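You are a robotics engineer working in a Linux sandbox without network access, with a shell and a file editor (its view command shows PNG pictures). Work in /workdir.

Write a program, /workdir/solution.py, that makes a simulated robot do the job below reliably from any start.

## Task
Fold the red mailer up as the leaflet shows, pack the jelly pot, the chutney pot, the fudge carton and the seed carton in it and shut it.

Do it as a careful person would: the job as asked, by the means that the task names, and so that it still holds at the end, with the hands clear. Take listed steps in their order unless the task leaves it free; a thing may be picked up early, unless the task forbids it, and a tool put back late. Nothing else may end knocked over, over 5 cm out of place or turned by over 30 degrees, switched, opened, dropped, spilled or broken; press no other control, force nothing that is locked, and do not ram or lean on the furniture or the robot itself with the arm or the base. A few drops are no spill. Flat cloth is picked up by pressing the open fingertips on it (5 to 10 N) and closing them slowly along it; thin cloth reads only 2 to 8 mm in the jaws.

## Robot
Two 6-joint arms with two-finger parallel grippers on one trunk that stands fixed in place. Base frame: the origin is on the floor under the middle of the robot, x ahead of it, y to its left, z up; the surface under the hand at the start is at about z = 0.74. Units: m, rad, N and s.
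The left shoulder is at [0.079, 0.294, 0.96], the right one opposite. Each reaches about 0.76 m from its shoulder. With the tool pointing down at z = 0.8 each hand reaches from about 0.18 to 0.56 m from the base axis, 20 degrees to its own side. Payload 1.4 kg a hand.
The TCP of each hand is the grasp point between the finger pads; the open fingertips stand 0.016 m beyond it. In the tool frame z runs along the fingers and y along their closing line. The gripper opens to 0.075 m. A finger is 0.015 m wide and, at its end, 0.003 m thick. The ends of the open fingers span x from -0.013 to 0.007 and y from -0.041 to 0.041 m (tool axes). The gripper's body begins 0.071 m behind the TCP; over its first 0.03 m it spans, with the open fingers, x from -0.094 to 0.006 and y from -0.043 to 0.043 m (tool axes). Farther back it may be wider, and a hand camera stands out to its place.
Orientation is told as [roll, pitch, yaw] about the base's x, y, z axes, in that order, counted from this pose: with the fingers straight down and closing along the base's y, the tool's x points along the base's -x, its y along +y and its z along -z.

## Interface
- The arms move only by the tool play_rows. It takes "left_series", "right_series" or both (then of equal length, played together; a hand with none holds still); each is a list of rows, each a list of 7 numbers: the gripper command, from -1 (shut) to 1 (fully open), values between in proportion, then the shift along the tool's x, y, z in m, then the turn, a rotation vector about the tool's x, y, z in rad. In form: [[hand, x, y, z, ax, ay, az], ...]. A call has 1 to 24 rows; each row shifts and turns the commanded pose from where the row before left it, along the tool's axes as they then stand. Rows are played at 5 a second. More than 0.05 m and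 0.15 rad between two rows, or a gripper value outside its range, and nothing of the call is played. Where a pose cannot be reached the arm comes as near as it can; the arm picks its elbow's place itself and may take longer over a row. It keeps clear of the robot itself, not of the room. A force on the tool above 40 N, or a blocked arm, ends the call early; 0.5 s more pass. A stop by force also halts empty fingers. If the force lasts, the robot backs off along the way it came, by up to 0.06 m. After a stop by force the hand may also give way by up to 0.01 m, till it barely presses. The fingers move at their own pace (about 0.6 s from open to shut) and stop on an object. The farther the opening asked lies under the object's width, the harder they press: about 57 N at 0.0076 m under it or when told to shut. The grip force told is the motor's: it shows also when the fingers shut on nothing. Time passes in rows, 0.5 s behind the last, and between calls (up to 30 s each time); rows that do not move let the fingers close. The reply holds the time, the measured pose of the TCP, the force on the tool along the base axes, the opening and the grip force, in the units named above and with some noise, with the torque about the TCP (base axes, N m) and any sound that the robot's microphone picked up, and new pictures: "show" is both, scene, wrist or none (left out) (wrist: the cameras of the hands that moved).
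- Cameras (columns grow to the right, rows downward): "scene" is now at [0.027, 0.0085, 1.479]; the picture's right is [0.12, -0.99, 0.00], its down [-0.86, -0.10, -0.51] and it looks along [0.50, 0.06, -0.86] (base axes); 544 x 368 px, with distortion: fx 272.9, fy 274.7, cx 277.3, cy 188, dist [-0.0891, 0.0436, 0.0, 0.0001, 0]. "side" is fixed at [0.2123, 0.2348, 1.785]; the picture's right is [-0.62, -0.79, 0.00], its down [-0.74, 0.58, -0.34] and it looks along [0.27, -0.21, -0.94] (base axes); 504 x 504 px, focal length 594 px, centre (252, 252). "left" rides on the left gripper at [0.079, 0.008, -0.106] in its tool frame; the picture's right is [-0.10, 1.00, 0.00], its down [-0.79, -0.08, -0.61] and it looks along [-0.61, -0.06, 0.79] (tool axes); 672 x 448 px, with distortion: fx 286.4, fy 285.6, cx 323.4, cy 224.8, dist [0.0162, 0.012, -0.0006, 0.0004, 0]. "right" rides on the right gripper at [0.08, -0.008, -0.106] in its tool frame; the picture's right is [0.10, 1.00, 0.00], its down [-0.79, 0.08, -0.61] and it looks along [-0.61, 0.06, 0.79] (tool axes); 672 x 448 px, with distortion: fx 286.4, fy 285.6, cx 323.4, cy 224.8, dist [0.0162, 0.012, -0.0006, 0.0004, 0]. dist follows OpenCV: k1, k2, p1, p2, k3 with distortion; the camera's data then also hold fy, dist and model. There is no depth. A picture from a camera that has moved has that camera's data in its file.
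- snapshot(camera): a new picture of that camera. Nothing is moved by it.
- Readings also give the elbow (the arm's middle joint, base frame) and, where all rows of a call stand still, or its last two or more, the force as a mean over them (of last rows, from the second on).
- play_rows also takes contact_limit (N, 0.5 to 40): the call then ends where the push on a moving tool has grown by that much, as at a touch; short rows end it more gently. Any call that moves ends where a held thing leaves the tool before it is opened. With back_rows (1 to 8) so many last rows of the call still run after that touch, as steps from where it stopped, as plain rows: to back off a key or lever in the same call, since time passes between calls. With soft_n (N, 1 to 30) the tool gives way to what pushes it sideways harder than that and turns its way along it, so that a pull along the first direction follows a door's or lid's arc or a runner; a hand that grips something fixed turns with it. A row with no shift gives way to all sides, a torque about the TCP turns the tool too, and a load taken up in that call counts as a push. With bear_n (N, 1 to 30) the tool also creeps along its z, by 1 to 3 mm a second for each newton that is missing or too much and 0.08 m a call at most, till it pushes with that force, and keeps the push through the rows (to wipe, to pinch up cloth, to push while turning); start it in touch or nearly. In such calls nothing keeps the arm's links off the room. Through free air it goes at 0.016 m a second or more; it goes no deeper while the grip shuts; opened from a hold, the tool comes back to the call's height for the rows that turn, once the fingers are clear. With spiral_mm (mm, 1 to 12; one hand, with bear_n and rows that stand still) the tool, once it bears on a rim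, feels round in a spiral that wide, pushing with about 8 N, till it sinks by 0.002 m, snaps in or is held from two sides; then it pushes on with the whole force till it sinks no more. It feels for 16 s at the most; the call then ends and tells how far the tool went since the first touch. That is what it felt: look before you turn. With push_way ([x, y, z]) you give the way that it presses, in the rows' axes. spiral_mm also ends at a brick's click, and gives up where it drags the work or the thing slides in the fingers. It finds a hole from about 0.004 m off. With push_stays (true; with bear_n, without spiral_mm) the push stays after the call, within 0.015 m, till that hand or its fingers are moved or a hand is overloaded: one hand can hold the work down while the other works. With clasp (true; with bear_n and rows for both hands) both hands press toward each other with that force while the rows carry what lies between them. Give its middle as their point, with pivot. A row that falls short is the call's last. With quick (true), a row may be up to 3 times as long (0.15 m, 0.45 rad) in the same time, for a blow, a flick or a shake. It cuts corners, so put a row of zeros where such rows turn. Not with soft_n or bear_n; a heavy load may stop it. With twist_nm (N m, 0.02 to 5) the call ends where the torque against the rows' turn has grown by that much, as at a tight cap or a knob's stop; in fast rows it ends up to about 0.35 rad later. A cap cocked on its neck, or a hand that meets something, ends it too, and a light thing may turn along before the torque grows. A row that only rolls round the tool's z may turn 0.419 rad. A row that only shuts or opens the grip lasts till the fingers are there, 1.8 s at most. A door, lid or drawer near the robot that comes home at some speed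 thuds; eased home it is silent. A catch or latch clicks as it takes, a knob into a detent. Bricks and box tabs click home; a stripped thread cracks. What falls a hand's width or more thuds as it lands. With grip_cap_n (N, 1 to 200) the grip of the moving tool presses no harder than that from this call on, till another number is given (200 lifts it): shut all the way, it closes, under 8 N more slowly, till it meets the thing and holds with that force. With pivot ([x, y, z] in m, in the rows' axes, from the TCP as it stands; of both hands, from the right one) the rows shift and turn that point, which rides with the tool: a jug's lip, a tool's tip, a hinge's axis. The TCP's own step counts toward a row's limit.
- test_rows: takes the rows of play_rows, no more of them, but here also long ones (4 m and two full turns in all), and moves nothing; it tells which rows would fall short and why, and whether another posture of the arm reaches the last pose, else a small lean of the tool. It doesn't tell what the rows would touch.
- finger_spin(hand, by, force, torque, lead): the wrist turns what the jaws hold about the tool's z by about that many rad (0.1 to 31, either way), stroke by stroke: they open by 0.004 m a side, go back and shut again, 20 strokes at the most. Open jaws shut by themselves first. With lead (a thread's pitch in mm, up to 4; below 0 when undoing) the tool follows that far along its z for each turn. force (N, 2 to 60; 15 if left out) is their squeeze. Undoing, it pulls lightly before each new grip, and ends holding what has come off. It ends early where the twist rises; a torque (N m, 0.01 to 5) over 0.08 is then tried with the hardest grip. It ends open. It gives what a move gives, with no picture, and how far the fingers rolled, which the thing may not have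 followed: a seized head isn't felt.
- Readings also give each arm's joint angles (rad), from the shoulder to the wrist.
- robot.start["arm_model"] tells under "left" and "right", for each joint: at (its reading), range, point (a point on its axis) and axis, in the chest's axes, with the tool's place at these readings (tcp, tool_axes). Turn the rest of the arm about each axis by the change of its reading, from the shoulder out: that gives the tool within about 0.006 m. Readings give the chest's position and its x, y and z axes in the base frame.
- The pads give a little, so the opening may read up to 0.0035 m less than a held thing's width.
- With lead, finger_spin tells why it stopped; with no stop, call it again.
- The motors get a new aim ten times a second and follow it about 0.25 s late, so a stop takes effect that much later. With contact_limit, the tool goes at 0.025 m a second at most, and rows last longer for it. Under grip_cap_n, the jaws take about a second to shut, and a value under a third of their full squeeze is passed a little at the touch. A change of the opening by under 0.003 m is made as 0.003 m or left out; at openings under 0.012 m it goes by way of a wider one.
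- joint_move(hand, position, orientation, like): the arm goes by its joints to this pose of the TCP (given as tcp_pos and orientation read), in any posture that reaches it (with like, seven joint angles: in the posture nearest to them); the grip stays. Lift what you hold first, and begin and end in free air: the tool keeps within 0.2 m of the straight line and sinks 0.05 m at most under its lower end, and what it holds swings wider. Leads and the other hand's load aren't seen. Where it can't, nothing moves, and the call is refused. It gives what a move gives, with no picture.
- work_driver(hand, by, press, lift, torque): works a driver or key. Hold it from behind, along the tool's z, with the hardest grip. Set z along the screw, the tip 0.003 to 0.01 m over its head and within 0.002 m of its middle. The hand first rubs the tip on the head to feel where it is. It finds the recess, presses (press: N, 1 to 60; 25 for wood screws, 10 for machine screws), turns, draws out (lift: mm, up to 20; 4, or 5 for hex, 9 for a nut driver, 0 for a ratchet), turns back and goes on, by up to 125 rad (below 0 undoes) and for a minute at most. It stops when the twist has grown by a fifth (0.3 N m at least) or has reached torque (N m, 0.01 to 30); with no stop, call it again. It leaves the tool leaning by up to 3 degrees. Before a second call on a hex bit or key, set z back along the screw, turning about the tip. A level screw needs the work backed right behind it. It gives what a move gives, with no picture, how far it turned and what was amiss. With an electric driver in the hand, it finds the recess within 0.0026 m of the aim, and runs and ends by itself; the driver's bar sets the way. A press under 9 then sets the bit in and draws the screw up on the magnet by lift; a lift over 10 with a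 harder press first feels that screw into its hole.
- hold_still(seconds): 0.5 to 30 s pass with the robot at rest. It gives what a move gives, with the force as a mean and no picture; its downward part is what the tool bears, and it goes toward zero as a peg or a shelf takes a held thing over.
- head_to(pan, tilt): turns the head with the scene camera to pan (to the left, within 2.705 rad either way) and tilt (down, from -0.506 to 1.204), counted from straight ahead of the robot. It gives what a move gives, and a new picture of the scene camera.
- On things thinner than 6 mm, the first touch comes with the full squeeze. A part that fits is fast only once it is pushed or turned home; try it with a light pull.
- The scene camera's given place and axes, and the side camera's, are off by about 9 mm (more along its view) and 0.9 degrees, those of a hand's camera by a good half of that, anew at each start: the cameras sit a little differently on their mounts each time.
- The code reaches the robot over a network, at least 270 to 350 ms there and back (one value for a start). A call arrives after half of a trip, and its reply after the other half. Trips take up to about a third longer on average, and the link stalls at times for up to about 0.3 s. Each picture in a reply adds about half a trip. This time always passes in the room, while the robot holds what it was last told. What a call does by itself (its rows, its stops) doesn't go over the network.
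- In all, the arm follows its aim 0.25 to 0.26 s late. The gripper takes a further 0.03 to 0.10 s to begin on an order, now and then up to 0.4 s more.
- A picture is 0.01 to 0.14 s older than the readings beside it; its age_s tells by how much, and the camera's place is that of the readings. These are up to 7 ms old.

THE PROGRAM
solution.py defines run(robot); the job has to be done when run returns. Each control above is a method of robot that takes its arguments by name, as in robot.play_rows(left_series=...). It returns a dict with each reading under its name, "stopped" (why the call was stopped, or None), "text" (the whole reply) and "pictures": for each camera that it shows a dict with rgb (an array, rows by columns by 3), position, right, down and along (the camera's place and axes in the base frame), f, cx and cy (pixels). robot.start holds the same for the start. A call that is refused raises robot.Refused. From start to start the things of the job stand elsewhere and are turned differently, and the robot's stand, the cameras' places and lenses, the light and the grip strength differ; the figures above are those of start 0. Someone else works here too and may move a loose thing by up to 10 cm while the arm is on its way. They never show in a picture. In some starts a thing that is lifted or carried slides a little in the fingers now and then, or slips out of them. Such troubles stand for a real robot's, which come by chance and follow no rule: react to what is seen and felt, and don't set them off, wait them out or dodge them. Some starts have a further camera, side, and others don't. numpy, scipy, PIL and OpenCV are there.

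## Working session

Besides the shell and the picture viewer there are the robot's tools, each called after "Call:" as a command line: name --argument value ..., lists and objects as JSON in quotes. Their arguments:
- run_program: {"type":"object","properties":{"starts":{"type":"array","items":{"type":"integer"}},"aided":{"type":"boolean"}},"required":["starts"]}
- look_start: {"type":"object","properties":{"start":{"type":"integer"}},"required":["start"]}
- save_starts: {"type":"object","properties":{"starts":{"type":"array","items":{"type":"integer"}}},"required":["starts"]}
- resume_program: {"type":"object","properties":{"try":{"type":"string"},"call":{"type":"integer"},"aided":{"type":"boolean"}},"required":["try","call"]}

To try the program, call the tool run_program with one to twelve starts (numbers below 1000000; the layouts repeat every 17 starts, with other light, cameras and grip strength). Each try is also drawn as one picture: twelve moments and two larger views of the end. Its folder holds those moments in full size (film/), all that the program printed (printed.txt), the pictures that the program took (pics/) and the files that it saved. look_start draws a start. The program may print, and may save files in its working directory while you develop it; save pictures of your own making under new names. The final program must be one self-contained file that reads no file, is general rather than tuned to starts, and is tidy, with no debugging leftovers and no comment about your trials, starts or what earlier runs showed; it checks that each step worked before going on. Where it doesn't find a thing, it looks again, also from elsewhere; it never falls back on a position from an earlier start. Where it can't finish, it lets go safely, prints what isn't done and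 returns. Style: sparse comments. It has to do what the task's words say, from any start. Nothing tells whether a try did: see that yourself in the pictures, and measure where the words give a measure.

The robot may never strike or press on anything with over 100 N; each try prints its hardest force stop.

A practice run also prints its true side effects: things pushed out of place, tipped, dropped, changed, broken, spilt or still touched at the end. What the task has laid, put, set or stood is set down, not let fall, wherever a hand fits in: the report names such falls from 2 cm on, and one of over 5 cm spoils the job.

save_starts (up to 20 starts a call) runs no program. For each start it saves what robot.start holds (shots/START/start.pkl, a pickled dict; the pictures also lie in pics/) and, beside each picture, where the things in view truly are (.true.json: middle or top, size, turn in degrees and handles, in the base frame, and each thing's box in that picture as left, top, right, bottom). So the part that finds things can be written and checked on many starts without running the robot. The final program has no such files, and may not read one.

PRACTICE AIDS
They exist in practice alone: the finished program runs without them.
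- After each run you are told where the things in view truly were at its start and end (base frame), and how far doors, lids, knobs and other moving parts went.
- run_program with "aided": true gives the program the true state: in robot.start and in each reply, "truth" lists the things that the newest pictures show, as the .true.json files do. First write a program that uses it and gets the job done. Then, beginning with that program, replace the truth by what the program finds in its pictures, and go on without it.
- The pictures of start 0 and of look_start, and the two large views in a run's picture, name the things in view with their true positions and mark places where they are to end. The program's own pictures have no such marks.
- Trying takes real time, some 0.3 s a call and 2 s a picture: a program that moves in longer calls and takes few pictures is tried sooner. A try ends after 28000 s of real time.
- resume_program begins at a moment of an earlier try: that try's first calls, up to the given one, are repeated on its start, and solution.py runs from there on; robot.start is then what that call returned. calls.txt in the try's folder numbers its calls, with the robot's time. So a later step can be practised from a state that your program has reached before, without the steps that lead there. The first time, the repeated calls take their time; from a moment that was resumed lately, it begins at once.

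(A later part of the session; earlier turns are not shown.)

```bash
cd /workdir/src && cat scene.py motion.py plan.py
```

```text
def tints(colour):
    return -np.diff(np.log(colour + 6), axis=-1)


def wood_tint(view):
    """The table's tint and brightness in this picture."""
    colour, seen = top_view(view, np.arange(.3, .6, .01), np.arange(-.55, .55, .01), TABLE)
    colour = colour[seen & (redness(colour) < .45) & (tints(colour)[..., 1] > .25)]
    return (np.median(tints(colour), 0), np.median(colour[:, 1])) if len(colour) > 20 else (vec(.25, .45), 110.)


class Table:
    """The top's near and side edges, and the two ends of the leaflet's foot."""

    def __init__(self, view, cell=.004):
        xs, ys = np.arange(.1, .9, cell), np.arange(-.8, .8, cell)
        colour, seen = top_view(view, xs, ys, TABLE)
        tint, bright = wood_tint(view)
        off, lit = tints(colour) - tint, colour[..., 1] / bright
        wood = (np.abs(off) < (.1, .17)).all(2) & (lit > .3)
        pale = (off[..., 1] < -.2) & (lit > .9)
        seen &= redness(colour) < RED

        def edge(places, wood, lit, seen):
            """The first of the places where the wood ends or suddenly gets darker."""
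            both = seen[3:] & seen[:-3]
            gone = ((~wood[3:] | (lit[3:] < .75 * lit[:-3])) & both).sum(1) > .6 * np.maximum(both.sum(1), 16)
            return places[2 + np.argmax(np.r_[gone[:-1], True])]

        rows, columns = np.flatnonzero(xs < .37)[::-1], np.abs(ys) < .4
        self.near = edge(xs[rows], *[a[rows][:, columns] for a in (wood, lit, seen)])
        rows = (xs > .35) & (xs < .8)
        self.left, self.right = [edge(ys[c], *[a[rows].T[c] for a in (wood, lit, seen)])
                                 for c in (np.flatnonzero(ys > .47), np.flatnonzero(ys < -.47)[::-1])]
        pale &= (xs > .5)[:, None] & (ys < self.left - .03) & (ys > self.right + .03)
        _, parts, stats, _ = cv2.connectedComponentsWithStats(pale.astype(np.uint8))
        self.foot = np.array([(.9, self.right), (.9, self.left)])
        if len(stats) > 1 and stats[1:, 4].max() * cell ** 2 > .008:
            sheet = parts == 1 + stats[1:, 4].argmax()
            hull = cv2.convexHull(np.argwhere(sheet))[:, 0] * cell + (xs[0], ys[0])
            hull = cv2.approxPolyDP(hull.astype(np.float32), .012, True)[:, 0]
            ends = [e for e in np.stack([hull, np.roll(hull, 1, 0)], 1) if abs(e[0, 1] - e[1, 1]) > .2]
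            if ends:
                self.foot = min(ends, key=lambda e: e[:, 0].sum()).astype(float)
                self.foot = self.foot[self.foot[:, 1].argsort()]

    def far(self, y):
        """How far ahead the top is free."""
        (x0, y0), (x1, y1) = self.foot
        return np.interp(y, (y0 - .1, y0 - .03, y1 + .03, y1 + .1), (.9, x0, x1, .9))

    def holds(self, p, rim=0.):
        x, y = p[..., 0], p[..., 1]
        return (x > self.near + rim) & (x < self.far(y) - rim) & (y < self.left - rim) & (y > self.right + rim)


# Length, width, height; the label's half sizes; the tints of the rim round it and of the sides, against the wood.
GOODS = {'jelly pot': ((.044, .044, .032), (.0165, .0165), (-.06, .17), (-.03, .2)),
         'chutney pot': ((.044, .044, .032), (.0165, .0165), (-.5, .02), (-.35, .05)),
         'fudge carton': ((.06, .034, .02), (.025, .0115), (-.18, -.25), (-.1, -.14)),
         'seed carton': ((.056, .038, .018), (.023, .012), (-.42, -.07), (-.32, .04))}
LABEL = (-.22, -.355)


def outline(name, half, yaw):
    turn = np.radians(np.arange(0, 360, 15))
    shape = np.c_[np.cos(turn), np.sin(turn)] if 'pot' in name else np.array([(1, 1), (1, -1), (-1, -1), (-1, 1)])
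    return (shape * half) @ rz(yaw)[:2, :2].T


def match_good(view, name, near, reach=.02, cell=.00125):
    """How badly a good's picture fits near a point (0: perfectly, 1: like bare wood), its place and its yaw."""
    (length, width, height), label, rim, sides = GOODS[name]
    half, top = int(.062 / cell), near + UP * height
    grid = np.arange(-half - int(reach / cell), half + int(reach / cell) + 1) * cell
    colour, seen = top_view(view, top[0] + grid, top[1] + grid, top[2])
    tint = np.clip(tints(colour) - wood_tint(view)[0], -.55, .3)
    picture = np.dstack([tint, (tint ** 2).sum(2), np.ones(seen.shape)]) * (seen & (redness(colour) < RED + .1))[..., None]
    foot, blur = (view.p - top)[:2] * height / (view.p[2] - near[2]), np.linalg.norm(view.p - top) / view.f[0] / cell

    def paint(layers):
        drawn = np.zeros((2 * half + 1, 2 * half + 1, 2), np.float32)
        for points, value in layers:
            cv2.fillConvexPoly(drawn, cv2.convexHull(np.round((points[:, ::-1] / cell + half) * 16).astype(np.int32)), value, shift=4)
        return drawn

    def at(yaw):
        shape, around = [outline(name, (length / 2 + d, width / 2 + d), yaw) for d in (0, .007)]
        skirt = np.r_[shape, shape + foot * (.25 if 'pot' in name else 1)]
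        model = cv2.GaussianBlur(paint([(skirt, sides), (shape, rim), (outline(name, label, yaw), LABEL)]), (0, 0), .9 * blur)
        layers = [(np.r_[around, around + foot], 0 if 'pot' in name else 1)]
        window = paint(layers + [(np.r_[shape, around - .007 * unit(foot)], 1)])[..., :1]
        strength = (model ** 2).sum(2, keepdims=True)
        weights = np.dstack([-2 * model, np.ones(window.shape), .4 * strength]) * window / (strength * window).sum()
        miss = .6 + cv2.matchTemplate(picture.astype(np.float32), weights.astype(np.float32), cv2.TM_CCORR)
        i, j = np.unravel_index(miss.argmin(), miss.shape)
        return miss[i, j], near + (grid[i + half], grid[j + half], 0), yaw

    best = min(map(at, [0] if 'pot' in name else range(0, 180, 15)), key=lambda b: b[0])
    return best if 'pot' in name else min(map(at, best[2] + np.arange(-8, 9, 2)), key=lambda b: b[0])


def within_reach(p):
    return np.hypot(p[0] - .06, abs(p[1]) - .3) < .68


def find_goods(view, table, names, cell=.003):
    """The places and yaws of those of the named goods that the picture shows on the table."""
    xs, ys = np.arange(table.near, .8, cell), np.arange(table.right, table.left, cell)
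    colour, seen = top_view(view, xs, ys, TABLE + .025)
    tint, bright = wood_tint(view)
    pale = seen & (tints(colour)[..., 1] < tint[1] - .17) & (colour[..., 1] > .8 * bright) & (redness(colour) < tint[0] - .08)
    _, _, stats, middles = cv2.connectedComponentsWithStats(cv2.morphologyEx(pale.astype(np.uint8), cv2.MORPH_CLOSE, np.ones((3, 3))))
    spots = [vec(xs[int(i)], ys[int(j)], TABLE) for (j, i), area in zip(middles, stats[:, 4] * cell ** 2) if 2e-4 < area < .005]
    tries = [(*match_good(view, name, spot, cell=.002), name) for spot in spots if table.holds(spot, .015) and within_reach(spot) for name in names]
    found = {}
    for miss, at, yaw, name in sorted(tries, key=lambda t: t[0]):
        if miss < .35 and name not in found and all(np.linalg.norm(at - other) > .036 for other, _ in found.values()):
            found[name] = at, yaw
    return found


TIP = vec(0, 0, .016)
OPEN = .075
PLAY = np.radians([.18, .04, .03, .03, .05, .07])
LEAD = np.radians([.17, .6, .4, .28, .37, .3]) + PLAY


def sd(deg):
    return np.sin(np.radians(deg))


def cd(deg):
    return np.cos(np.radians(deg))


def tool(tip, along, camera, at=TIP):
    """The TCP pose that puts the hand's point `at` on tip, with the fingers along and the camera toward camera."""
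    z = unit(along)
    x = unit(camera - z * (z @ camera))
    R = np.c_[x, np.cross(z, x), z]
    return tip - R @ at, R


class Trouble(Exception):
    """The job cannot go on."""


class Mishap(Trouble):
    """A step went wrong and may be tried again."""


class Arms:
    """Plays ways, lists of (position, axes) or (position, axes, opening), leading each joint by its friction."""

    def __init__(self, robot):
        self.robot, self.now, self.clicks = robot, robot.start, 0
        self.aim, self.sent, self.lead, self.trail = {}, {}, {}, {hand: [] for hand in SIDE}
        for hand in SIDE:
            self.anew(hand)
        self.gap = {h: min(OPEN, self.opening(h)) for h in SIDE}

    def anew(self, hand):
        self.lead[hand] = np.zeros(6)
        self.aim[hand], self.sent[hand] = self.pose(hand), self.reading(hand)

    def note(self, reply):
        self.now = reply
        self.clicks += str(reply.get('heard')).count('click')

    def reading(self, hand):
        return (np.array(self.now[hand + '_tcp_pos'], float),
                Rot.from_euler('xyz', self.now[hand + '_orientation']).as_matrix() @ R0)

    def joints(self, hand):
        return ik(hand, *self.reading(hand), off=AS_TOLD)[0] - PLAY * self.lead[hand] / LEAD

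    def pose(self, hand):
        return fk(hand, self.joints(hand))

    def point(self, hand, at=TIP):
        p, R = self.pose(hand)
        return p + R @ at

    def opening(self, hand):
        return self.now[hand + '_finger_gap']

    def _steps(self, ways, step, turn):
        at = {h: (*self.aim[h], self.gap[h]) for h in ways}
        out = {h: [] for h in ways}
        for k in range(max(len(w) for w in ways.values())):
            to = {h: (*w[min(k, len(w) - 1)], at[h][2])[:3] for h, w in ways.items()}
            spin = {h: logr(at[h][1].T @ to[h][1]) for h in ways}
            n = max(max(np.linalg.norm(to[h][0] - at[h][0]) / step, np.linalg.norm(spin[h]) / turn) for h in ways)
            n = max(1, int(np.ceil(n - 1e-6)))
            for h in ways:
                (p, R, _), (p1, R1, gap) = at[h], to[h]
                a, b = p + R @ TIP, p1 + R1 @ TIP
                for f in np.arange(1, n + 1) / n:
                    Rf = R @ rotv(spin[h] * f)
                    out[h].append((a + (b - a) * f - Rf @ TIP, Rf, gap))
            at = to
        return out

    def _row(self, hand, p, R, gap):
        q = ik(hand, p, R)[0]
        self.lead[hand] = np.clip(self.lead[hand] + np.clip(2 * (q - ik(hand, *self.aim[hand])[0]), -LEAD, LEAD), -LEAD, LEAD)
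        (p0, A), (p1, B) = self.sent[hand], fk(hand, q + self.lead[hand], off=AS_TOLD)
        shift, spin = [v * min(1, most / (np.linalg.norm(v) + 1e-9)) for v, most in ((A.T @ (p1 - p0), .049), (logr(A.T @ B), .148))]
        self.aim[hand], self.gap[hand], self.sent[hand] = (p, R), gap, (p0 + A @ shift, A @ rotv(spin))
        return [float(a) for a in (np.clip(2 * gap / OPEN - 1, -1, 1), *shift, *spin)]

    def play(self, ways, step=.033, turn=.125, carrying=False, **options):
        steps, k = self._steps(ways, step, turn), 0
        while k < len(next(iter(steps.values()))):
            series = {h + '_series': [self._row(h, *r) for r in rows[k:k + 24]] for h, rows in steps.items()}
            self.note(self.robot.play_rows(**series, **options))
            k += 24
            why = self.now['stopped'] or 'out of reach' * ('out of reach' in self.now['text'])
            if why:
                for h in SIDE:
                    if h in ways or f'({h} hand)' in why:
                        self.anew(h)
                emptied = re.search(r'in row (\d+)[^:]*: the held thing left', why)
                if carrying or not emptied:
                    raise Mishap(why.split(';')[0])
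                k += int(emptied[1]) - 25
        for h in ways:
            self.trail[h].append((*self.pose(h), self.gap[h]))

    def align(self, hand):
        """Takes the place where the hand hangs in free air for the one that it was sent to."""
        self.aim[hand], self.sent[hand] = self.pose(hand), fk(hand, self.joints(hand) + self.lead[hand], off=AS_TOLD)

    def settle(self, hand, within=.002, **options):
        """Makes up, in free air, for what the hand stands off its aim."""
        for _ in range(2):
            p, R = self.aim[hand]
            if np.linalg.norm(p + R @ TIP - self.point(hand)) > within:
                self.align(hand)
                self.move(hand, (p, R), (p, R), **options)

    def move(self, hand, *way, **options):
        self.play({hand: list(way)}, **options)

    def swing(self, hand, *corners):
        """A way through sets of joint angles, along which the joints turn evenly."""
        q0, way, self.trail[hand] = ik(hand, *self.aim[hand])[0], [], []
        for q1 in corners:
            Q = np.linspace(q0, q1, 9)
            p, R = fk(hand, Q)
            steps = np.linalg.norm(np.diff(p, axis=0), axis=1) / .031, [np.linalg.norm(logr(A.T @ B)) / .12 for A, B in zip(R, R[1:])]
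            way += list(zip(*fk(hand, np.linspace(q0, q1, int(8 * np.max(steps)) + 2)[1:]))) + [fk(hand, q1)]
            q0 = q1
        return way

    def raised(self, hand, by):
        p, R = self.pose(hand)
        return p + UP * by, R

    def lacking(self, hand, tip):
        """The force that would bring the fingertips from where they are to tip."""
        J = jacobian(hand, self.joints(hand), self.point(hand))[:3]
        return np.linalg.solve(J / KP @ J.T + np.eye(3) / 1500, tip - self.point(hand))

    def push(self, hand):
        """The force that the fingertips put on things, from how far the joints lag."""
        q = self.joints(hand)
        trust = 1 / vec(.45, 1.2, .6, .07, .07, .05)
        J = jacobian(hand, q, self.point(hand))[:3].T * trust[:, None]
        return np.linalg.lstsq(J, KP * (ik(hand, *self.sent[hand], off=AS_TOLD)[0] - self.lead[hand] - q) * trust, rcond=None)[0]


# Solids are boxes with rounded edges: middle, axes, half sizes, rounding.
TOP = (vec(.6, 0, TABLE - .1), np.eye(3), vec(.45, .9, .1), 0)
TRUNK = (vec(.03, 0, .885), np.eye(3), vec(.13, .4, .045), .012)
NEIGHBOURS = [(vec(.5, s * .95, TABLE), np.eye(3), vec(.5, .28, .15), 0) for s in (1, -1)]
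LINKS = ((2, 3, .045), (3, 4, .04))
LEVER = vec(.42, .42, .36, .25, .2, .12)
MARGIN = .02


def bounds(points, R, rounding=0.):
    low, high = (points @ R).min(0), (points @ R).max(0)
    return R @ (low + high) / 2, R, (high - low) / 2, rounding


def panel_solids(m):
    out = {}
    for name, (R, t) in frames(m.ang).items():
        flat = np.array([(u, v, w) for u, v in PANELS[name][3] for w in (0, CARD)])
        out[name] = bounds(m.world(flat @ R.T + t), m.R @ R)
    return out


def good_solid(name, at, yaw):
    size = vec(*GOODS[name][0])
    return at + UP * size[2] / 2, rz(yaw), size / 2, 0


def leaflet_solid(foot):
    across = unit(np.r_[foot[1] - foot[0], 0])
    slope = unit(np.cross(across, UP) + UP)
    ends = np.c_[foot, [TABLE, TABLE]] + np.outer((-.02, .02), across)
    return bounds(np.r_[ends, ends + .35 * slope], np.c_[slope, across, np.cross(slope, across)], .004)


def arm_solids(hand, q, gap):
    """An arm as the other one must avoid it; the robot itself keeps the two further apart than they could be."""
    p, R, links = fk(hand, q, True)
    out = [bounds(hull, R, .004 if k < 4 else .018) for k, hull in enumerate(hand_hulls(p, R, gap))]
    for i, j, radius in ((1, 2, .05), *LINKS):
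        along = unit(links[j][0] - links[i][0])
        axes = np.c_[along, links[1][1], np.cross(along, links[1][1])]
        out.append(bounds(np.array([links[i][0], links[j][0]]), axes, radius + .018))
    return out


def hand_points(gap):
    out = []
    for hull in hand_hulls(np.zeros(3), np.eye(3), gap):
        grid = hull.reshape(2, 2, 2, 3)
        for axis in range(3):
            ends = np.moveaxis(grid, axis, 0)
            n = int(np.linalg.norm(ends[1] - ends[0], axis=-1).max() / .027) + 2
            grid = np.moveaxis(np.linspace(ends[0], ends[1], n), 0, axis)
        out.append(grid.reshape(-1, 3))
    return np.vstack(out)


class Space:
    """The room that a hand has among solids; load: points of what it holds, in the tool's frame."""

    def __init__(self, hand, gap, solids, load=()):
        self.hand, self.points = hand, np.vstack([hand_points(gap), *load])
        self.radii = np.r_[np.full(len(self.points), .002), np.repeat([r for *_, r in LINKS], 6)]
        self.middle, self.axes, self.half, self.rounding = map(np.array, zip(*solids))

    def gaps(self, Q):
        """The distance from each solid, for each set of joint angles."""
        p, R, links = fk(self.hand, Q, True)
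        arm = [np.linspace(links[i][0], links[j][0], 6, axis=1) for i, j, _ in LINKS]
        pts = np.concatenate([p[:, None] + self.points @ R.transpose(0, 2, 1), *arm], 1).astype(np.float32)
        out = []
        for middle, axes, half in zip(self.middle, self.axes, self.half):
            beyond = np.maximum(np.abs((pts - middle) @ axes) - half, 0)
            out.append((np.sqrt(np.einsum('...i,...i', beyond, beyond)) - self.radii).min(1))
        return np.array(out).T - self.rounding

    def room(self, *poses):
        """The least room, in m, that the hand has at these poses; a joint's end counts too."""
        Q, free = zip(*[ik(self.hand, *pose[:2]) for pose in poses])
        return min(self.gaps(np.array(Q)).min(), .2 * (min(free) - .02))

    def route(self, q0, q1):
        """The corners of a short free way in joint space, or None. Near its ends it may pass closer."""
        hand, ends, rng = self.hand, np.array([q0, q1]), np.random.default_rng(0)
        tight, tips = self.gaps(ends), fk(hand, ends)[0]
        tight = np.minimum(.7 * tight, tight - .001)

        def between(a, b, step):
            return np.linspace(a, b, int(np.linalg.norm((b - a) * LEVER) / step) + 2)[1:]

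        def toward(a, b):
            """The free part of the straight way from a to b, and whether that is all of it."""
            Q = between(a, b, .012)
            gone = np.linalg.norm(fk(hand, Q)[0][:, None] - tips, axis=2)
            free = (self.gaps(Q) > np.minimum((tight + .25 * gone[..., None]).min(1), MARGIN)).all(1)
            return (Q, True) if free.all() else (Q[:max(0, free.argmin() - 1)], False)

        def grow(tree, target):
            way = min(tree, key=lambda way: np.linalg.norm((way[-1] - target) * LEVER))
            Q, there = toward(way[-1], target)
            tree += [way + [q] for q in Q[::-1][::5][::-1]]
            return there

        def shortened(way):
            out, left = way[:1], [q for a, b in zip(way, way[1:]) for q in between(a, b, .04)]
            while left:
                k = next((k for k in range(len(left) - 1, 0, -1) if toward(out[-1], left[k])[1]), 0)
                out, left = out + [left[k]], left[k + 1:]
            return out

        if toward(q0, q1)[1]:
            return [q1]
        trees = [[q0]], [[q1]]
        backs = [(k, *ik(hand, p + way * d, R)) for d in (.05, .11, .18) for k, (p, R) in enumerate(zip(*fk(hand, ends)))
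                 for way in (UP, -R[:, 2], vec(0, SIDE[hand], .3))]
        spread = np.linspace(.05, .2, 300)[:, None] * (1, .7, .7, .7, .7, .4) / LEVER
        Q = q0 + (q1 - q0) * rng.uniform(0, 1, (300, 1)) + rng.normal(0, spread)
        Q = np.clip(Q, np.maximum(Q_LO + .06, (-9, -9, .55, -9, -9, -9)), Q_HI - .06)
        for k, target in [(k, q) for k, q, room in backs if room > .03] + [(i % 2, q) for i, q in enumerate(Q)]:
            grow(trees[k], target)
            if grow(trees[1 - k], trees[k][-1][-1]):
                return shortened(shortened(trees[0][-1] + trees[1][-1][-2::-1])[::-1])[-2::-1]
        return None
```

```bash
cd /workdir/src && cat job.py goods.py drag.py
```

```text
OTHER = {'left': 'right', 'right': 'left'}
# The fingertips' x, y toward the hand's side and height; where the fingers come from (0: that side, 90: the robot),
# their tilt, and where the camera points.
ASIDE = (.24, .54, .22, 150, 12, 150)
SURVEY = ((.33, .17, .19, 0, 0, 90), (.42, .2, .17, 20, 15, 0), (.4, .2, .1, 0, 40, 0), (.42, -.02, .11, 10, 45, 0),
          (.38, 0, .1, 20, 15, 10), (.36, .15, .12, 45, 30, 45), (.43, -.03, .12, 70, 35, 70), (.41, .03, .1, 90, 28, 90),
          (.38, .13, .11, 90, 25, 90), (.37, .16, .09, 0, 45, 90), (.44, .14, .1, 10, 25, 60), (.27, .2, .1, 10, 10, 10))


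def leaning(out, tilt):
    """The direction of fingers that come from the side `out`, tilted from the vertical."""
    return -out * sd(tilt) - UP * cd(tilt)


def stance(hand, x, y, z, source, tilt, camera):
    out, camera = [vec(-sd(a), SIDE[hand] * cd(a), 0) for a in (source, camera)]
    return tool(vec(x, SIDE[hand] * y, TABLE + z), leaning(out, tilt), camera)


class Job:
    def __init__(self, robot):
        self.robot, self.arms = robot, Arms(robot)
        self.box, self.table, self.goods, self.packed, self.holds = None, None, {}, [], {}
        self.known = {'base': 0.}

    def view(self, camera):
        return View(camera, self.robot.snapshot(camera=camera)['pictures'][camera], self.arms)

    def wait(self, seconds):
        self.arms.note(self.robot.hold_still(seconds=seconds))

    def pose(self, tip, along, camera, at=TIP):
        """A hand pose given in the mailer's frame."""
        m = self.box
        return tool(m.world(tip), m.R @ np.asarray(along, float), m.R @ np.asarray(camera, float), at)

    def space(self, hand, gap=None, without=(), load=()):
        a, other = self.arms, OTHER[hand]
        things = {name: good_solid(name, *place) for name, place in self.goods.items()}
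        things.update(panel_solids(self.box) if self.box else {})
        solids = [TOP, TRUNK, *NEIGHBOURS] + [solid for name, solid in things.items() if name not in without]
        solids += [leaflet_solid(self.table.foot)] if self.table else []
        solids += arm_solids(other, a.joints(other), a.opening(other)) if other not in without else []
        return Space(hand, a.opening(hand) if gap is None else gap, solids, load)

    def travel(self, hand, pose, **known):
        """Takes the hand to a pose round all that stands in the way. Its fingers close first, or open last."""
        self.let_go(hand)
        a, carrying = self.arms, 'load' in known
        gap = min(a.gap[hand], pose[2]) if len(pose) > 2 else a.gap[hand]
        corners = self.space(hand, None if carrying else gap, **known).route(a.joints(hand), ik(hand, *pose[:2])[0])
        if corners is None:
            raise Mishap(f'the {hand} hand finds no free way')
        way = [(*p, gap) for p in [a.aim[hand]] * int(gap < a.gap[hand] - .02) + a.swing(hand, *corners)]
        a.move(hand, *way, *[pose] * (3 if len(pose) > 2 and pose[2] > gap + .003 else 1), carrying=carrying)

    def let_go(self, hand, by=.065):
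        """Takes a hand off the part of the mailer that it holds, if any."""
        a, part = self.arms, self.holds.pop(hand, None)
        p, R = a.pose(hand)
        if part == 'base':
            a.move(hand, a.raised(hand, .004), a.raised(hand, by), step=.02)
        elif part:
            a.move(hand, (p, R), *[(p, R, .032)] * 2)
            a.move(hand, (p - R[:, 2] * by, R), step=.02, grip_cap_n=200)

    def withdraw(self):
        """Takes the hands back the way they came, a holding hand last, and aside."""
        a = self.arms
        for hand in sorted(SIDE, key=self.holds.__contains__):
            with suppress(Mishap):
                if hand in self.holds:
                    self.let_go(hand)
                else:
                    a.move(hand, a.raised(hand, .004), *a.trail[hand][::-1], step=.02)
                a.move(hand, *[a.raised(hand, .01)] * 2, grip_cap_n=200)
                a.align(hand)
        for hand in SIDE:
            try:
                self.aside(hand)
            except Mishap:
                a.move(hand, a.raised(hand, .08), step=.015)
                self.aside(hand)

    def until(self, done, act, failure, *guesses, tries=3):
        """Repeats a step till it is seen to be done. Guesses: the hinge angles that it should leave, or else might."""
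        for _ in range(tries):
            if done():
                return
            try:
                act()
            except Mishap as mishap:
                print(f'Trying again: {mishap}')
                print('   at', ' '.join(f'{f.name}:{f.lineno}' for f in __import__('traceback').extract_tb(mishap.__traceback__)[1:]))  #D
                self.withdraw()
                self.look(*guesses, {})
            else:
                if guesses:
                    self.look(*guesses)
        if not done():
            raise Trouble(failure)

    def views(self):
        near = [hand for hand in SIDE if np.linalg.norm(self.arms.point(hand) - self.box.o) < .4]
        return [self.view(camera) for camera in ['scene'] + near]

    def look(self, *guesses):
        """Follows the mailer in new pictures. A half raised lid may tip it backward."""
        m = Mailer(self.box.o, self.box.yaw, {**self.box.ang, **self.known})
        guesses = [{name: a for name, a in g.items() if name not in self.known} for g in guesses or [{}]]
        if not self.holds:
            guesses += [{**g, 'base': 32} for g in guesses if 20 < g.get('back', m.ang['back']) < 42]
        self.box = track(m, self.views(), guesses, self.known)

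    def approach(self, hand, pose):
        """Travels to pose(), which goes by the mailer, and makes sure that the mailer has not been moved meanwhile."""
        for _ in range(3):
            before = self.box
            self.travel(hand, pose())
            self.look()
            if np.linalg.norm(self.box.o - before.o) < .012:
                return
        raise Mishap('the mailer does not stay in its place')

    def look_at_blank(self):
        views = self.views()
        for guess in (self.box, find_blank(views[0]) or self.box):
            m = fit(guess, views[:1], dict(x=.04, y=.04, yaw=15), (30, 16, 8, 4))
            m = fit(m, views, dict(x=.01, y=.01, yaw=3))
            print('blank', m.share)  #D
            if m.share > .4:
                self.box = m
                return
        self.aside()
        view = self.overview()
        self.box = fit(self.box, [view], dict(x=.02, y=.02, yaw=4))

    def aside(self, *hands):
        for hand in hands or SIDE:
            self.travel(hand, stance(hand, *ASIDE))

    def overview(self):
        """Finds the flat blank and the table with the head's camera."""
        for pan, tilt in ((0, 1.), (.3, 1.1), (-.3, .85)):
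            self.robot.head_to(pan=pan, tilt=tilt)
            view = self.view('scene')
            blank = find_blank(view)
            if blank:
                self.box, self.table = blank, Table(view)
                return view
        raise Trouble('the flat mailer is not to be seen')

    def calibrate(self):
        """Finds the errors of arms and cameras from many views of the flat blank."""
        self.aside()
        for _ in range(3):
            views, before = [self.overview()], self.box
            for hand in SIDE:
                for place in SURVEY:
                    pose = (*stance(hand, *place), OPEN)
                    if self.space(hand, OPEN).room(pose) > .005:
                        self.travel(hand, pose)
                        views.append(self.view(hand))
                self.aside(hand)
            views.append(self.overview())
            if np.linalg.norm(self.box.o - before.o) > .012 or abs(wrap(self.box.yaw - before.yaw, 180)) > 5:
                continue
            tips = {hand: fingertips([v for v in views if v.name == hand]) for hand in SIDE}
            tips = {hand: px for hand, px in tips.items() if px is not None}
            self.box = fit(self.box, views, dict(x=.03, y=.03, yaw=4), (48, 32, 20, 12, 6, 3), tips)
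            for hand in SIDE:
                self.arms.anew(hand)
            if self.box.share > .45:
                self.table = Table(views[-1])
                return
        raise Trouble('the cameras do not agree on where the mailer is')


GRASP = vec(-.002, 0, .008)
# Each good's place in the tray and the tilt of the fingers that set it there.
SLOTS_IN_TRAY = {'jelly pot': ((-.046, .029), 33), 'chutney pot': ((-.046, -.02), 25),
                 'fudge carton': ((.052, .004), 28), 'seed carton': ((.003, .004), 28)}


def gripping(name, at, heading, tilt, up=0.):
    """The hand at a good that stands on `at`, its fingers pointing toward heading and its camera back."""
    ahead = vec(cd(heading), sd(heading), 0)
    return tool(at + UP * (.004 + .45 * GOODS[name][0][2] + up), leaning(-ahead, tilt), -ahead, GRASP)


def bearing(hand, at):
    return np.degrees(np.arctan2(at[1] - .3 * SIDE[hand], at[0] - .06))


class Handling(Job):
    def find_goods(self, *wanted):
        """Looks for the goods that are not packed yet, from further places while a wanted one is missing."""
        names, self.goods = [name for name in GOODS if name not in self.packed], {}
        looks = [('scene', None)] + [(hand, (x, y, .18, 90, tilt, 90)) for x, y, tilt in ((.36, .42, 5), (.5, .25, 15), (.3, .2, 0)) for hand in SIDE]
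        for camera, place in looks:
            if place:
                self.travel(camera, (*stance(camera, *place), OPEN))
            for name, (at, yaw) in find_goods(self.view(camera), self.table, names).items():
                if all(np.linalg.norm(at - other) > .036 for other, _ in self.goods.values()):
                    self.goods.setdefault(name, (at, yaw))
            if place:
                self.aside(camera)
            if all(name in self.goods for name in wanted or names):
                return
        raise Trouble('not to be seen: ' + ', '.join(name for name in names if name not in self.goods))

    def grips(self, name, tilts, crosswise=False):
        """The ways to grip a good, best first: hand, heading, tilt and the width between the jaws."""
        (at, yaw), (length, width, _), out = self.goods[name], GOODS[name][0], []
        hand = 'left' if at[1] > 0 else 'right'
        radial = bearing(hand, at)
        if 'pot' in name:
            ways = [(radial + turn, width) for turn in range(-105, 106, 15)]
        else:
            ways = [(yaw + turn, length if turn % 180 else width) for turn in range(0, 360, 90 if crosswise else 180)]
        for heading, size in ways:
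            space = self.space(hand, min(OPEN, size + .028), without=(name,))
            for tilt in tilts:
                room = space.room(*[gripping(name, at, heading, tilt, up) for up in (.012, .04, .07)])
                if room > .003:
                    out.append((min(room, .012) - 4e-5 * (abs(wrap(heading - radial, 180)) + abs(tilt - 20)) - .3 * (size - width), hand, heading, tilt, size))
        return [way[1:] for way in sorted(out, reverse=True)]

    def take(self, name, hand, heading, tilt, size):
        """Grips a good and lifts it."""
        a, (seen, yaw), gap = self.arms, self.goods[name], min(OPEN, size + .028)
        self.travel(hand, (*gripping(name, seen, heading, tilt, .06), gap))
        miss, at, turned = match_good(self.view(hand), name, seen)
        turn = wrap(turned - yaw, 90)
        print(name, 'miss', miss, at - seen, turn, heading, tilt)  #D
        if miss > .35 or abs(turn) > 12 or np.abs(at - seen).max() > .017:
            raise Mishap(f'the {name} is no longer where it was')

        def over(up, gap):
            return (*gripping(name, at, heading + turn, tilt, up), gap)

        a.move(hand, over(.045, gap))
        a.settle(hand)
        a.move(hand, over(0, gap), over(0, gap), step=.015)
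        a.move(hand, *[over(0, 0)] * 3, grip_cap_n=14)
        say(self, 'gripped', [hand])  #D
        if abs(a.opening(hand) - size) > .006:
            raise Mishap(f'the {name} is not in the fingers')
        a.move(hand, *[over(.025, 0)] * 2, step=.015, carrying=True)
        del self.goods[name]

    def carry(self, name, hand, tilt, size, at, heading, high):
        """Sets the held good down on `at`, coming from that high, or else puts it back."""
        a, (length, width, height) = self.arms, GOODS[name][0]
        p, R = gripping(name, np.zeros(3), 0, tilt)
        load = [(vec(x * (length + width - size), y * size, z * height) / 2 - p) @ R for x in (-1, 0, 1) for y in (-1, 0, 1) for z in (0, 2)]
        trail = a.trail[hand]

        def over(up):
            return gripping(name, at, heading, tilt, up)

        try:
            self.travel(hand, over(high), load=load)
            a.settle(hand, carrying=True)
            held = at + UP * high + a.point(hand, GRASP) - a.aim[hand][0] - a.aim[hand][1] @ GRASP
            miss, seen, _ = match_good(self.view(hand), name, held, .012)
            print(name, 'in hand', miss, self.box.R.T @ (seen - held))  #D
            if miss < .3:
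                at = at - (seen - held)
            a.move(hand, over(high), over(.015), over(-.002), over(-.002), step=.015, carrying=True)
            say(self, 'down', [hand])  #D
            if a.opening(hand) < size - .012:
                raise Mishap(f'the {name} has slipped out')
            if a.pose(hand)[0][2] > over(.012)[0][2]:
                raise Mishap(f'the {name} does not go down')
        except Mishap:
            if a.opening(hand) > size - .012 and a.trail[hand] is not trail:
                a.move(hand, *a.trail[hand][:1], step=.02)
                self.travel(hand, trail[-1], load=load)
                a.trail[hand] = trail
            raise
        above = (*a.raised(hand, max(high + .015, .05)), size + .009)
        a.trail[hand] = [above]
        a.move(hand, a.pose(hand), *[(*a.pose(hand), size + .009)] * 3)
        a.move(hand, above, step=.025, grip_cap_n=200)

    def in_the_way(self, at, margin=0.):
        return (at[0] < .66 and abs(at[1]) < .42 + margin) or np.linalg.norm(at - self.box.o) < .33 + margin

    def parking(self, name, hand, tilt, size):
        """A free place at the side, and the hand's heading there."""
        start, width, out = self.goods[name][0], GOODS[name][0][1], []
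        space = self.space(hand, size + .009, without=(name,))
        for x in np.arange(.3, .56, .025):
            for y in np.arange(.45, .58, .025):
                at = vec(x, y * SIDE[hand], TABLE)
                free = min([.11] + [np.linalg.norm(at - other) for n, (other, _) in self.goods.items() if n != name])
                if self.table.holds(at, .055) and not self.in_the_way(at, .025) and free > .085:
                    for turn in (0, -25, 25) if size == width else (-90, 90, -65, 65):
                        heading = bearing(hand, at) + turn
                        cost = np.linalg.norm(at - (.4, .46 * SIDE[hand], TABLE)) + .2 * np.linalg.norm(at - start) - 2 * free + 1e-3 * abs(turn)
                        out.append((cost, at, heading))
        for _, at, heading in sorted(out, key=lambda o: o[0]):
            if space.room(*[gripping(name, at, heading, tilt, up) for up in (.012, .05)]) > .006:
                return at, heading
        return None

    def park(self, *names):
        """Moves one of these goods to the side, where it is easy to take again."""
        for name in names:
            for hand, heading, tilt, size in self.grips(name, (10, 20, 30, 40, 47, 0, -30), crosswise=True):
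                place = self.parking(name, hand, tilt, size)
                if place:
                    self.take(name, hand, heading, tilt, size)
                    self.carry(name, hand, tilt, size, *place, .025)
                    self.aside(hand)
                    return
        raise Trouble(f'the {names[0]} cannot be gripped where it is')

    def make_room(self):
        def crowding():
            return sorted((name for name, (at, _) in self.goods.items() if self.in_the_way(at)), key=lambda n: -abs(self.goods[n][0][1]))

        def clear():
            self.look_at_blank()
            self.find_goods()
            return not crowding()

        self.until(clear, lambda: self.park(*crowding()), 'the goods cannot be moved out of the way', tries=10)


def _blank_depth(cell=.002):
    mask = np.zeros((260, 260), np.uint8)
    for *_, poly in PANELS.values():
        cv2.fillPoly(mask, [np.round((poly + (.26, .16)) / cell).astype(np.int32)], 1)
    return cv2.distanceTransform(mask, cv2.DIST_L2, 5) * cell


DEPTH = _blank_depth()


def depth_on_blank(uv):
    i = np.clip(np.round((uv[..., :2] + (.26, .16)) / .002).astype(int), 0, 259)
    return DEPTH[i[..., 1], i[..., 0]]


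def pressing(hand, tip):
    out = vec(tip[0] - .06, tip[1] - .3 * SIDE[hand], 0)
    far = np.clip((np.linalg.norm(out) - .4) / .15, 0, 1)
    return tool(tip, vec(0, -.25 * SIDE[hand], -1) + .5 * far * unit(out), -U)


class Dragging(Handling):
    def overlap(self, m):
        """How far a flat blank would reach into the leaflet."""
        rim = m.world(EDGE_AT)
        return (rim[:, 0] - self.table.far(rim[:, 1])).max()

    def strokes(self, shift, turn):
        """Two fingertip paths that drag the blank by shift and turn; the tips slip, so they go twice as far."""
        m, n = self.box, 6
        grid = np.array([(u, v, 0) for u in np.arange(-.21, .22, .02) for v in np.arange(-.1, .28, .02)])
        path = [m.world(grid[depth_on_blank(grid) > .012])]
        ok = np.ones(len(path[0]), bool)
        for i in range(n):
            o = m.o + shift * i / n
            path.append((path[-1] - o) @ rz(2 * turn / n).T + o + 2 * shift / n)
            after = Mailer(m.o + shift * (i + 1) / n, m.yaw + turn * (i + 1) / n)
            ok &= depth_on_blank(after.local(path[-1])) > .015
        path = np.array(path)
        ok &= self.table.holds(path, .02).all(0) & (np.linalg.norm(path[-1] - path[0], axis=1) < .2)
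        can = {}
        for hand in SIDE:
            space = self.space(hand, 0, without=(*NAMES, OTHER[hand]))
            can[hand] = path[:, [k for k in np.flatnonzero(ok) if (path[:, k, 1] * SIDE[hand]).min() > -.15 and
                                 space.room(*[pressing(hand, p + UP * .03) for p in path[::3, k]]) > .012]]
            if not can[hand].size:
                return None
        d = can['left'][:, :, None] - can['right'][:, None]
        apart = np.linalg.norm(d, axis=3).min(0)
        centre = np.linalg.norm((can['left'][0, :, None] + can['right'][0, None]) / 2 - m.world((0, .05, 0)), axis=2)
        score = np.where((d[..., 1].min(0) > .12) & (apart > .17), np.minimum(apart, .26) - .5 * centre, -1)
        i, j = np.unravel_index(score.argmax(), score.shape)
        return None if score[i, j] < 0 else {'left': can['left'][:, i], 'right': can['right'][:, j]}

    def drag_toward(self, goal):
        a, m = self.arms, self.box
        shift, turn = goal.o - m.o, wrap(goal.yaw - m.yaw, 180)
        say(self, f'drag {shift} {turn:.0f}', [])  #D
        for part in (1, .75, .55, .4, .3, .2, .12):
            over = max(self.overlap(m.moved(*shift[:2] * part * f, turn * part * f)) + .008 for f in (.5, .75, 1))
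            step = shift * part - U * max(0, 1.5 * over)
            paths = self.strokes(step, turn * part)
            if paths:
                break
        else:
            raise Trouble('no way to drag the blank')
        a.play({h: a.swing(h, ik(h, *pressing(h, p[0] + UP * .05))[0]) + [(*pressing(h, p[0] + UP * .03), 0)] * 2 for h, p in paths.items()})
        ways = {h: [pressing(h, q - UP * .009) for q in (*p[:-1], p[-1] + .012 * unit(p[-1] - p[-2]))] + [pressing(h, p[-1] + UP * .07)]
                for h, p in paths.items()}
        try:
            a.play(ways, step=.015)
            self.box = m.moved(*step[:2], turn * part)
        except Mishap:
            a.play({h: [a.raised(h, .07)] for h in SIDE}, step=.015)

    def drag(self):
        """Drags the flat blank to the middle, with its lid toward the left or the right."""
        yaw = 0 if abs(wrap(self.box.yaw, 180)) < 90 else 180
        goal = Mailer((.395, -.02 * cd(yaw), TABLE), yaw)
        goal = goal.moved(x=min(0, -self.overlap(goal) - .01))

        def there():
            self.look_at_blank()
            return np.linalg.norm(goal.o - self.box.o) < .012 and abs(wrap(yaw - self.box.yaw, 180)) < 4

        self.until(there, lambda: self.drag_toward(goal), 'the blank does not come into place', tries=16)
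```

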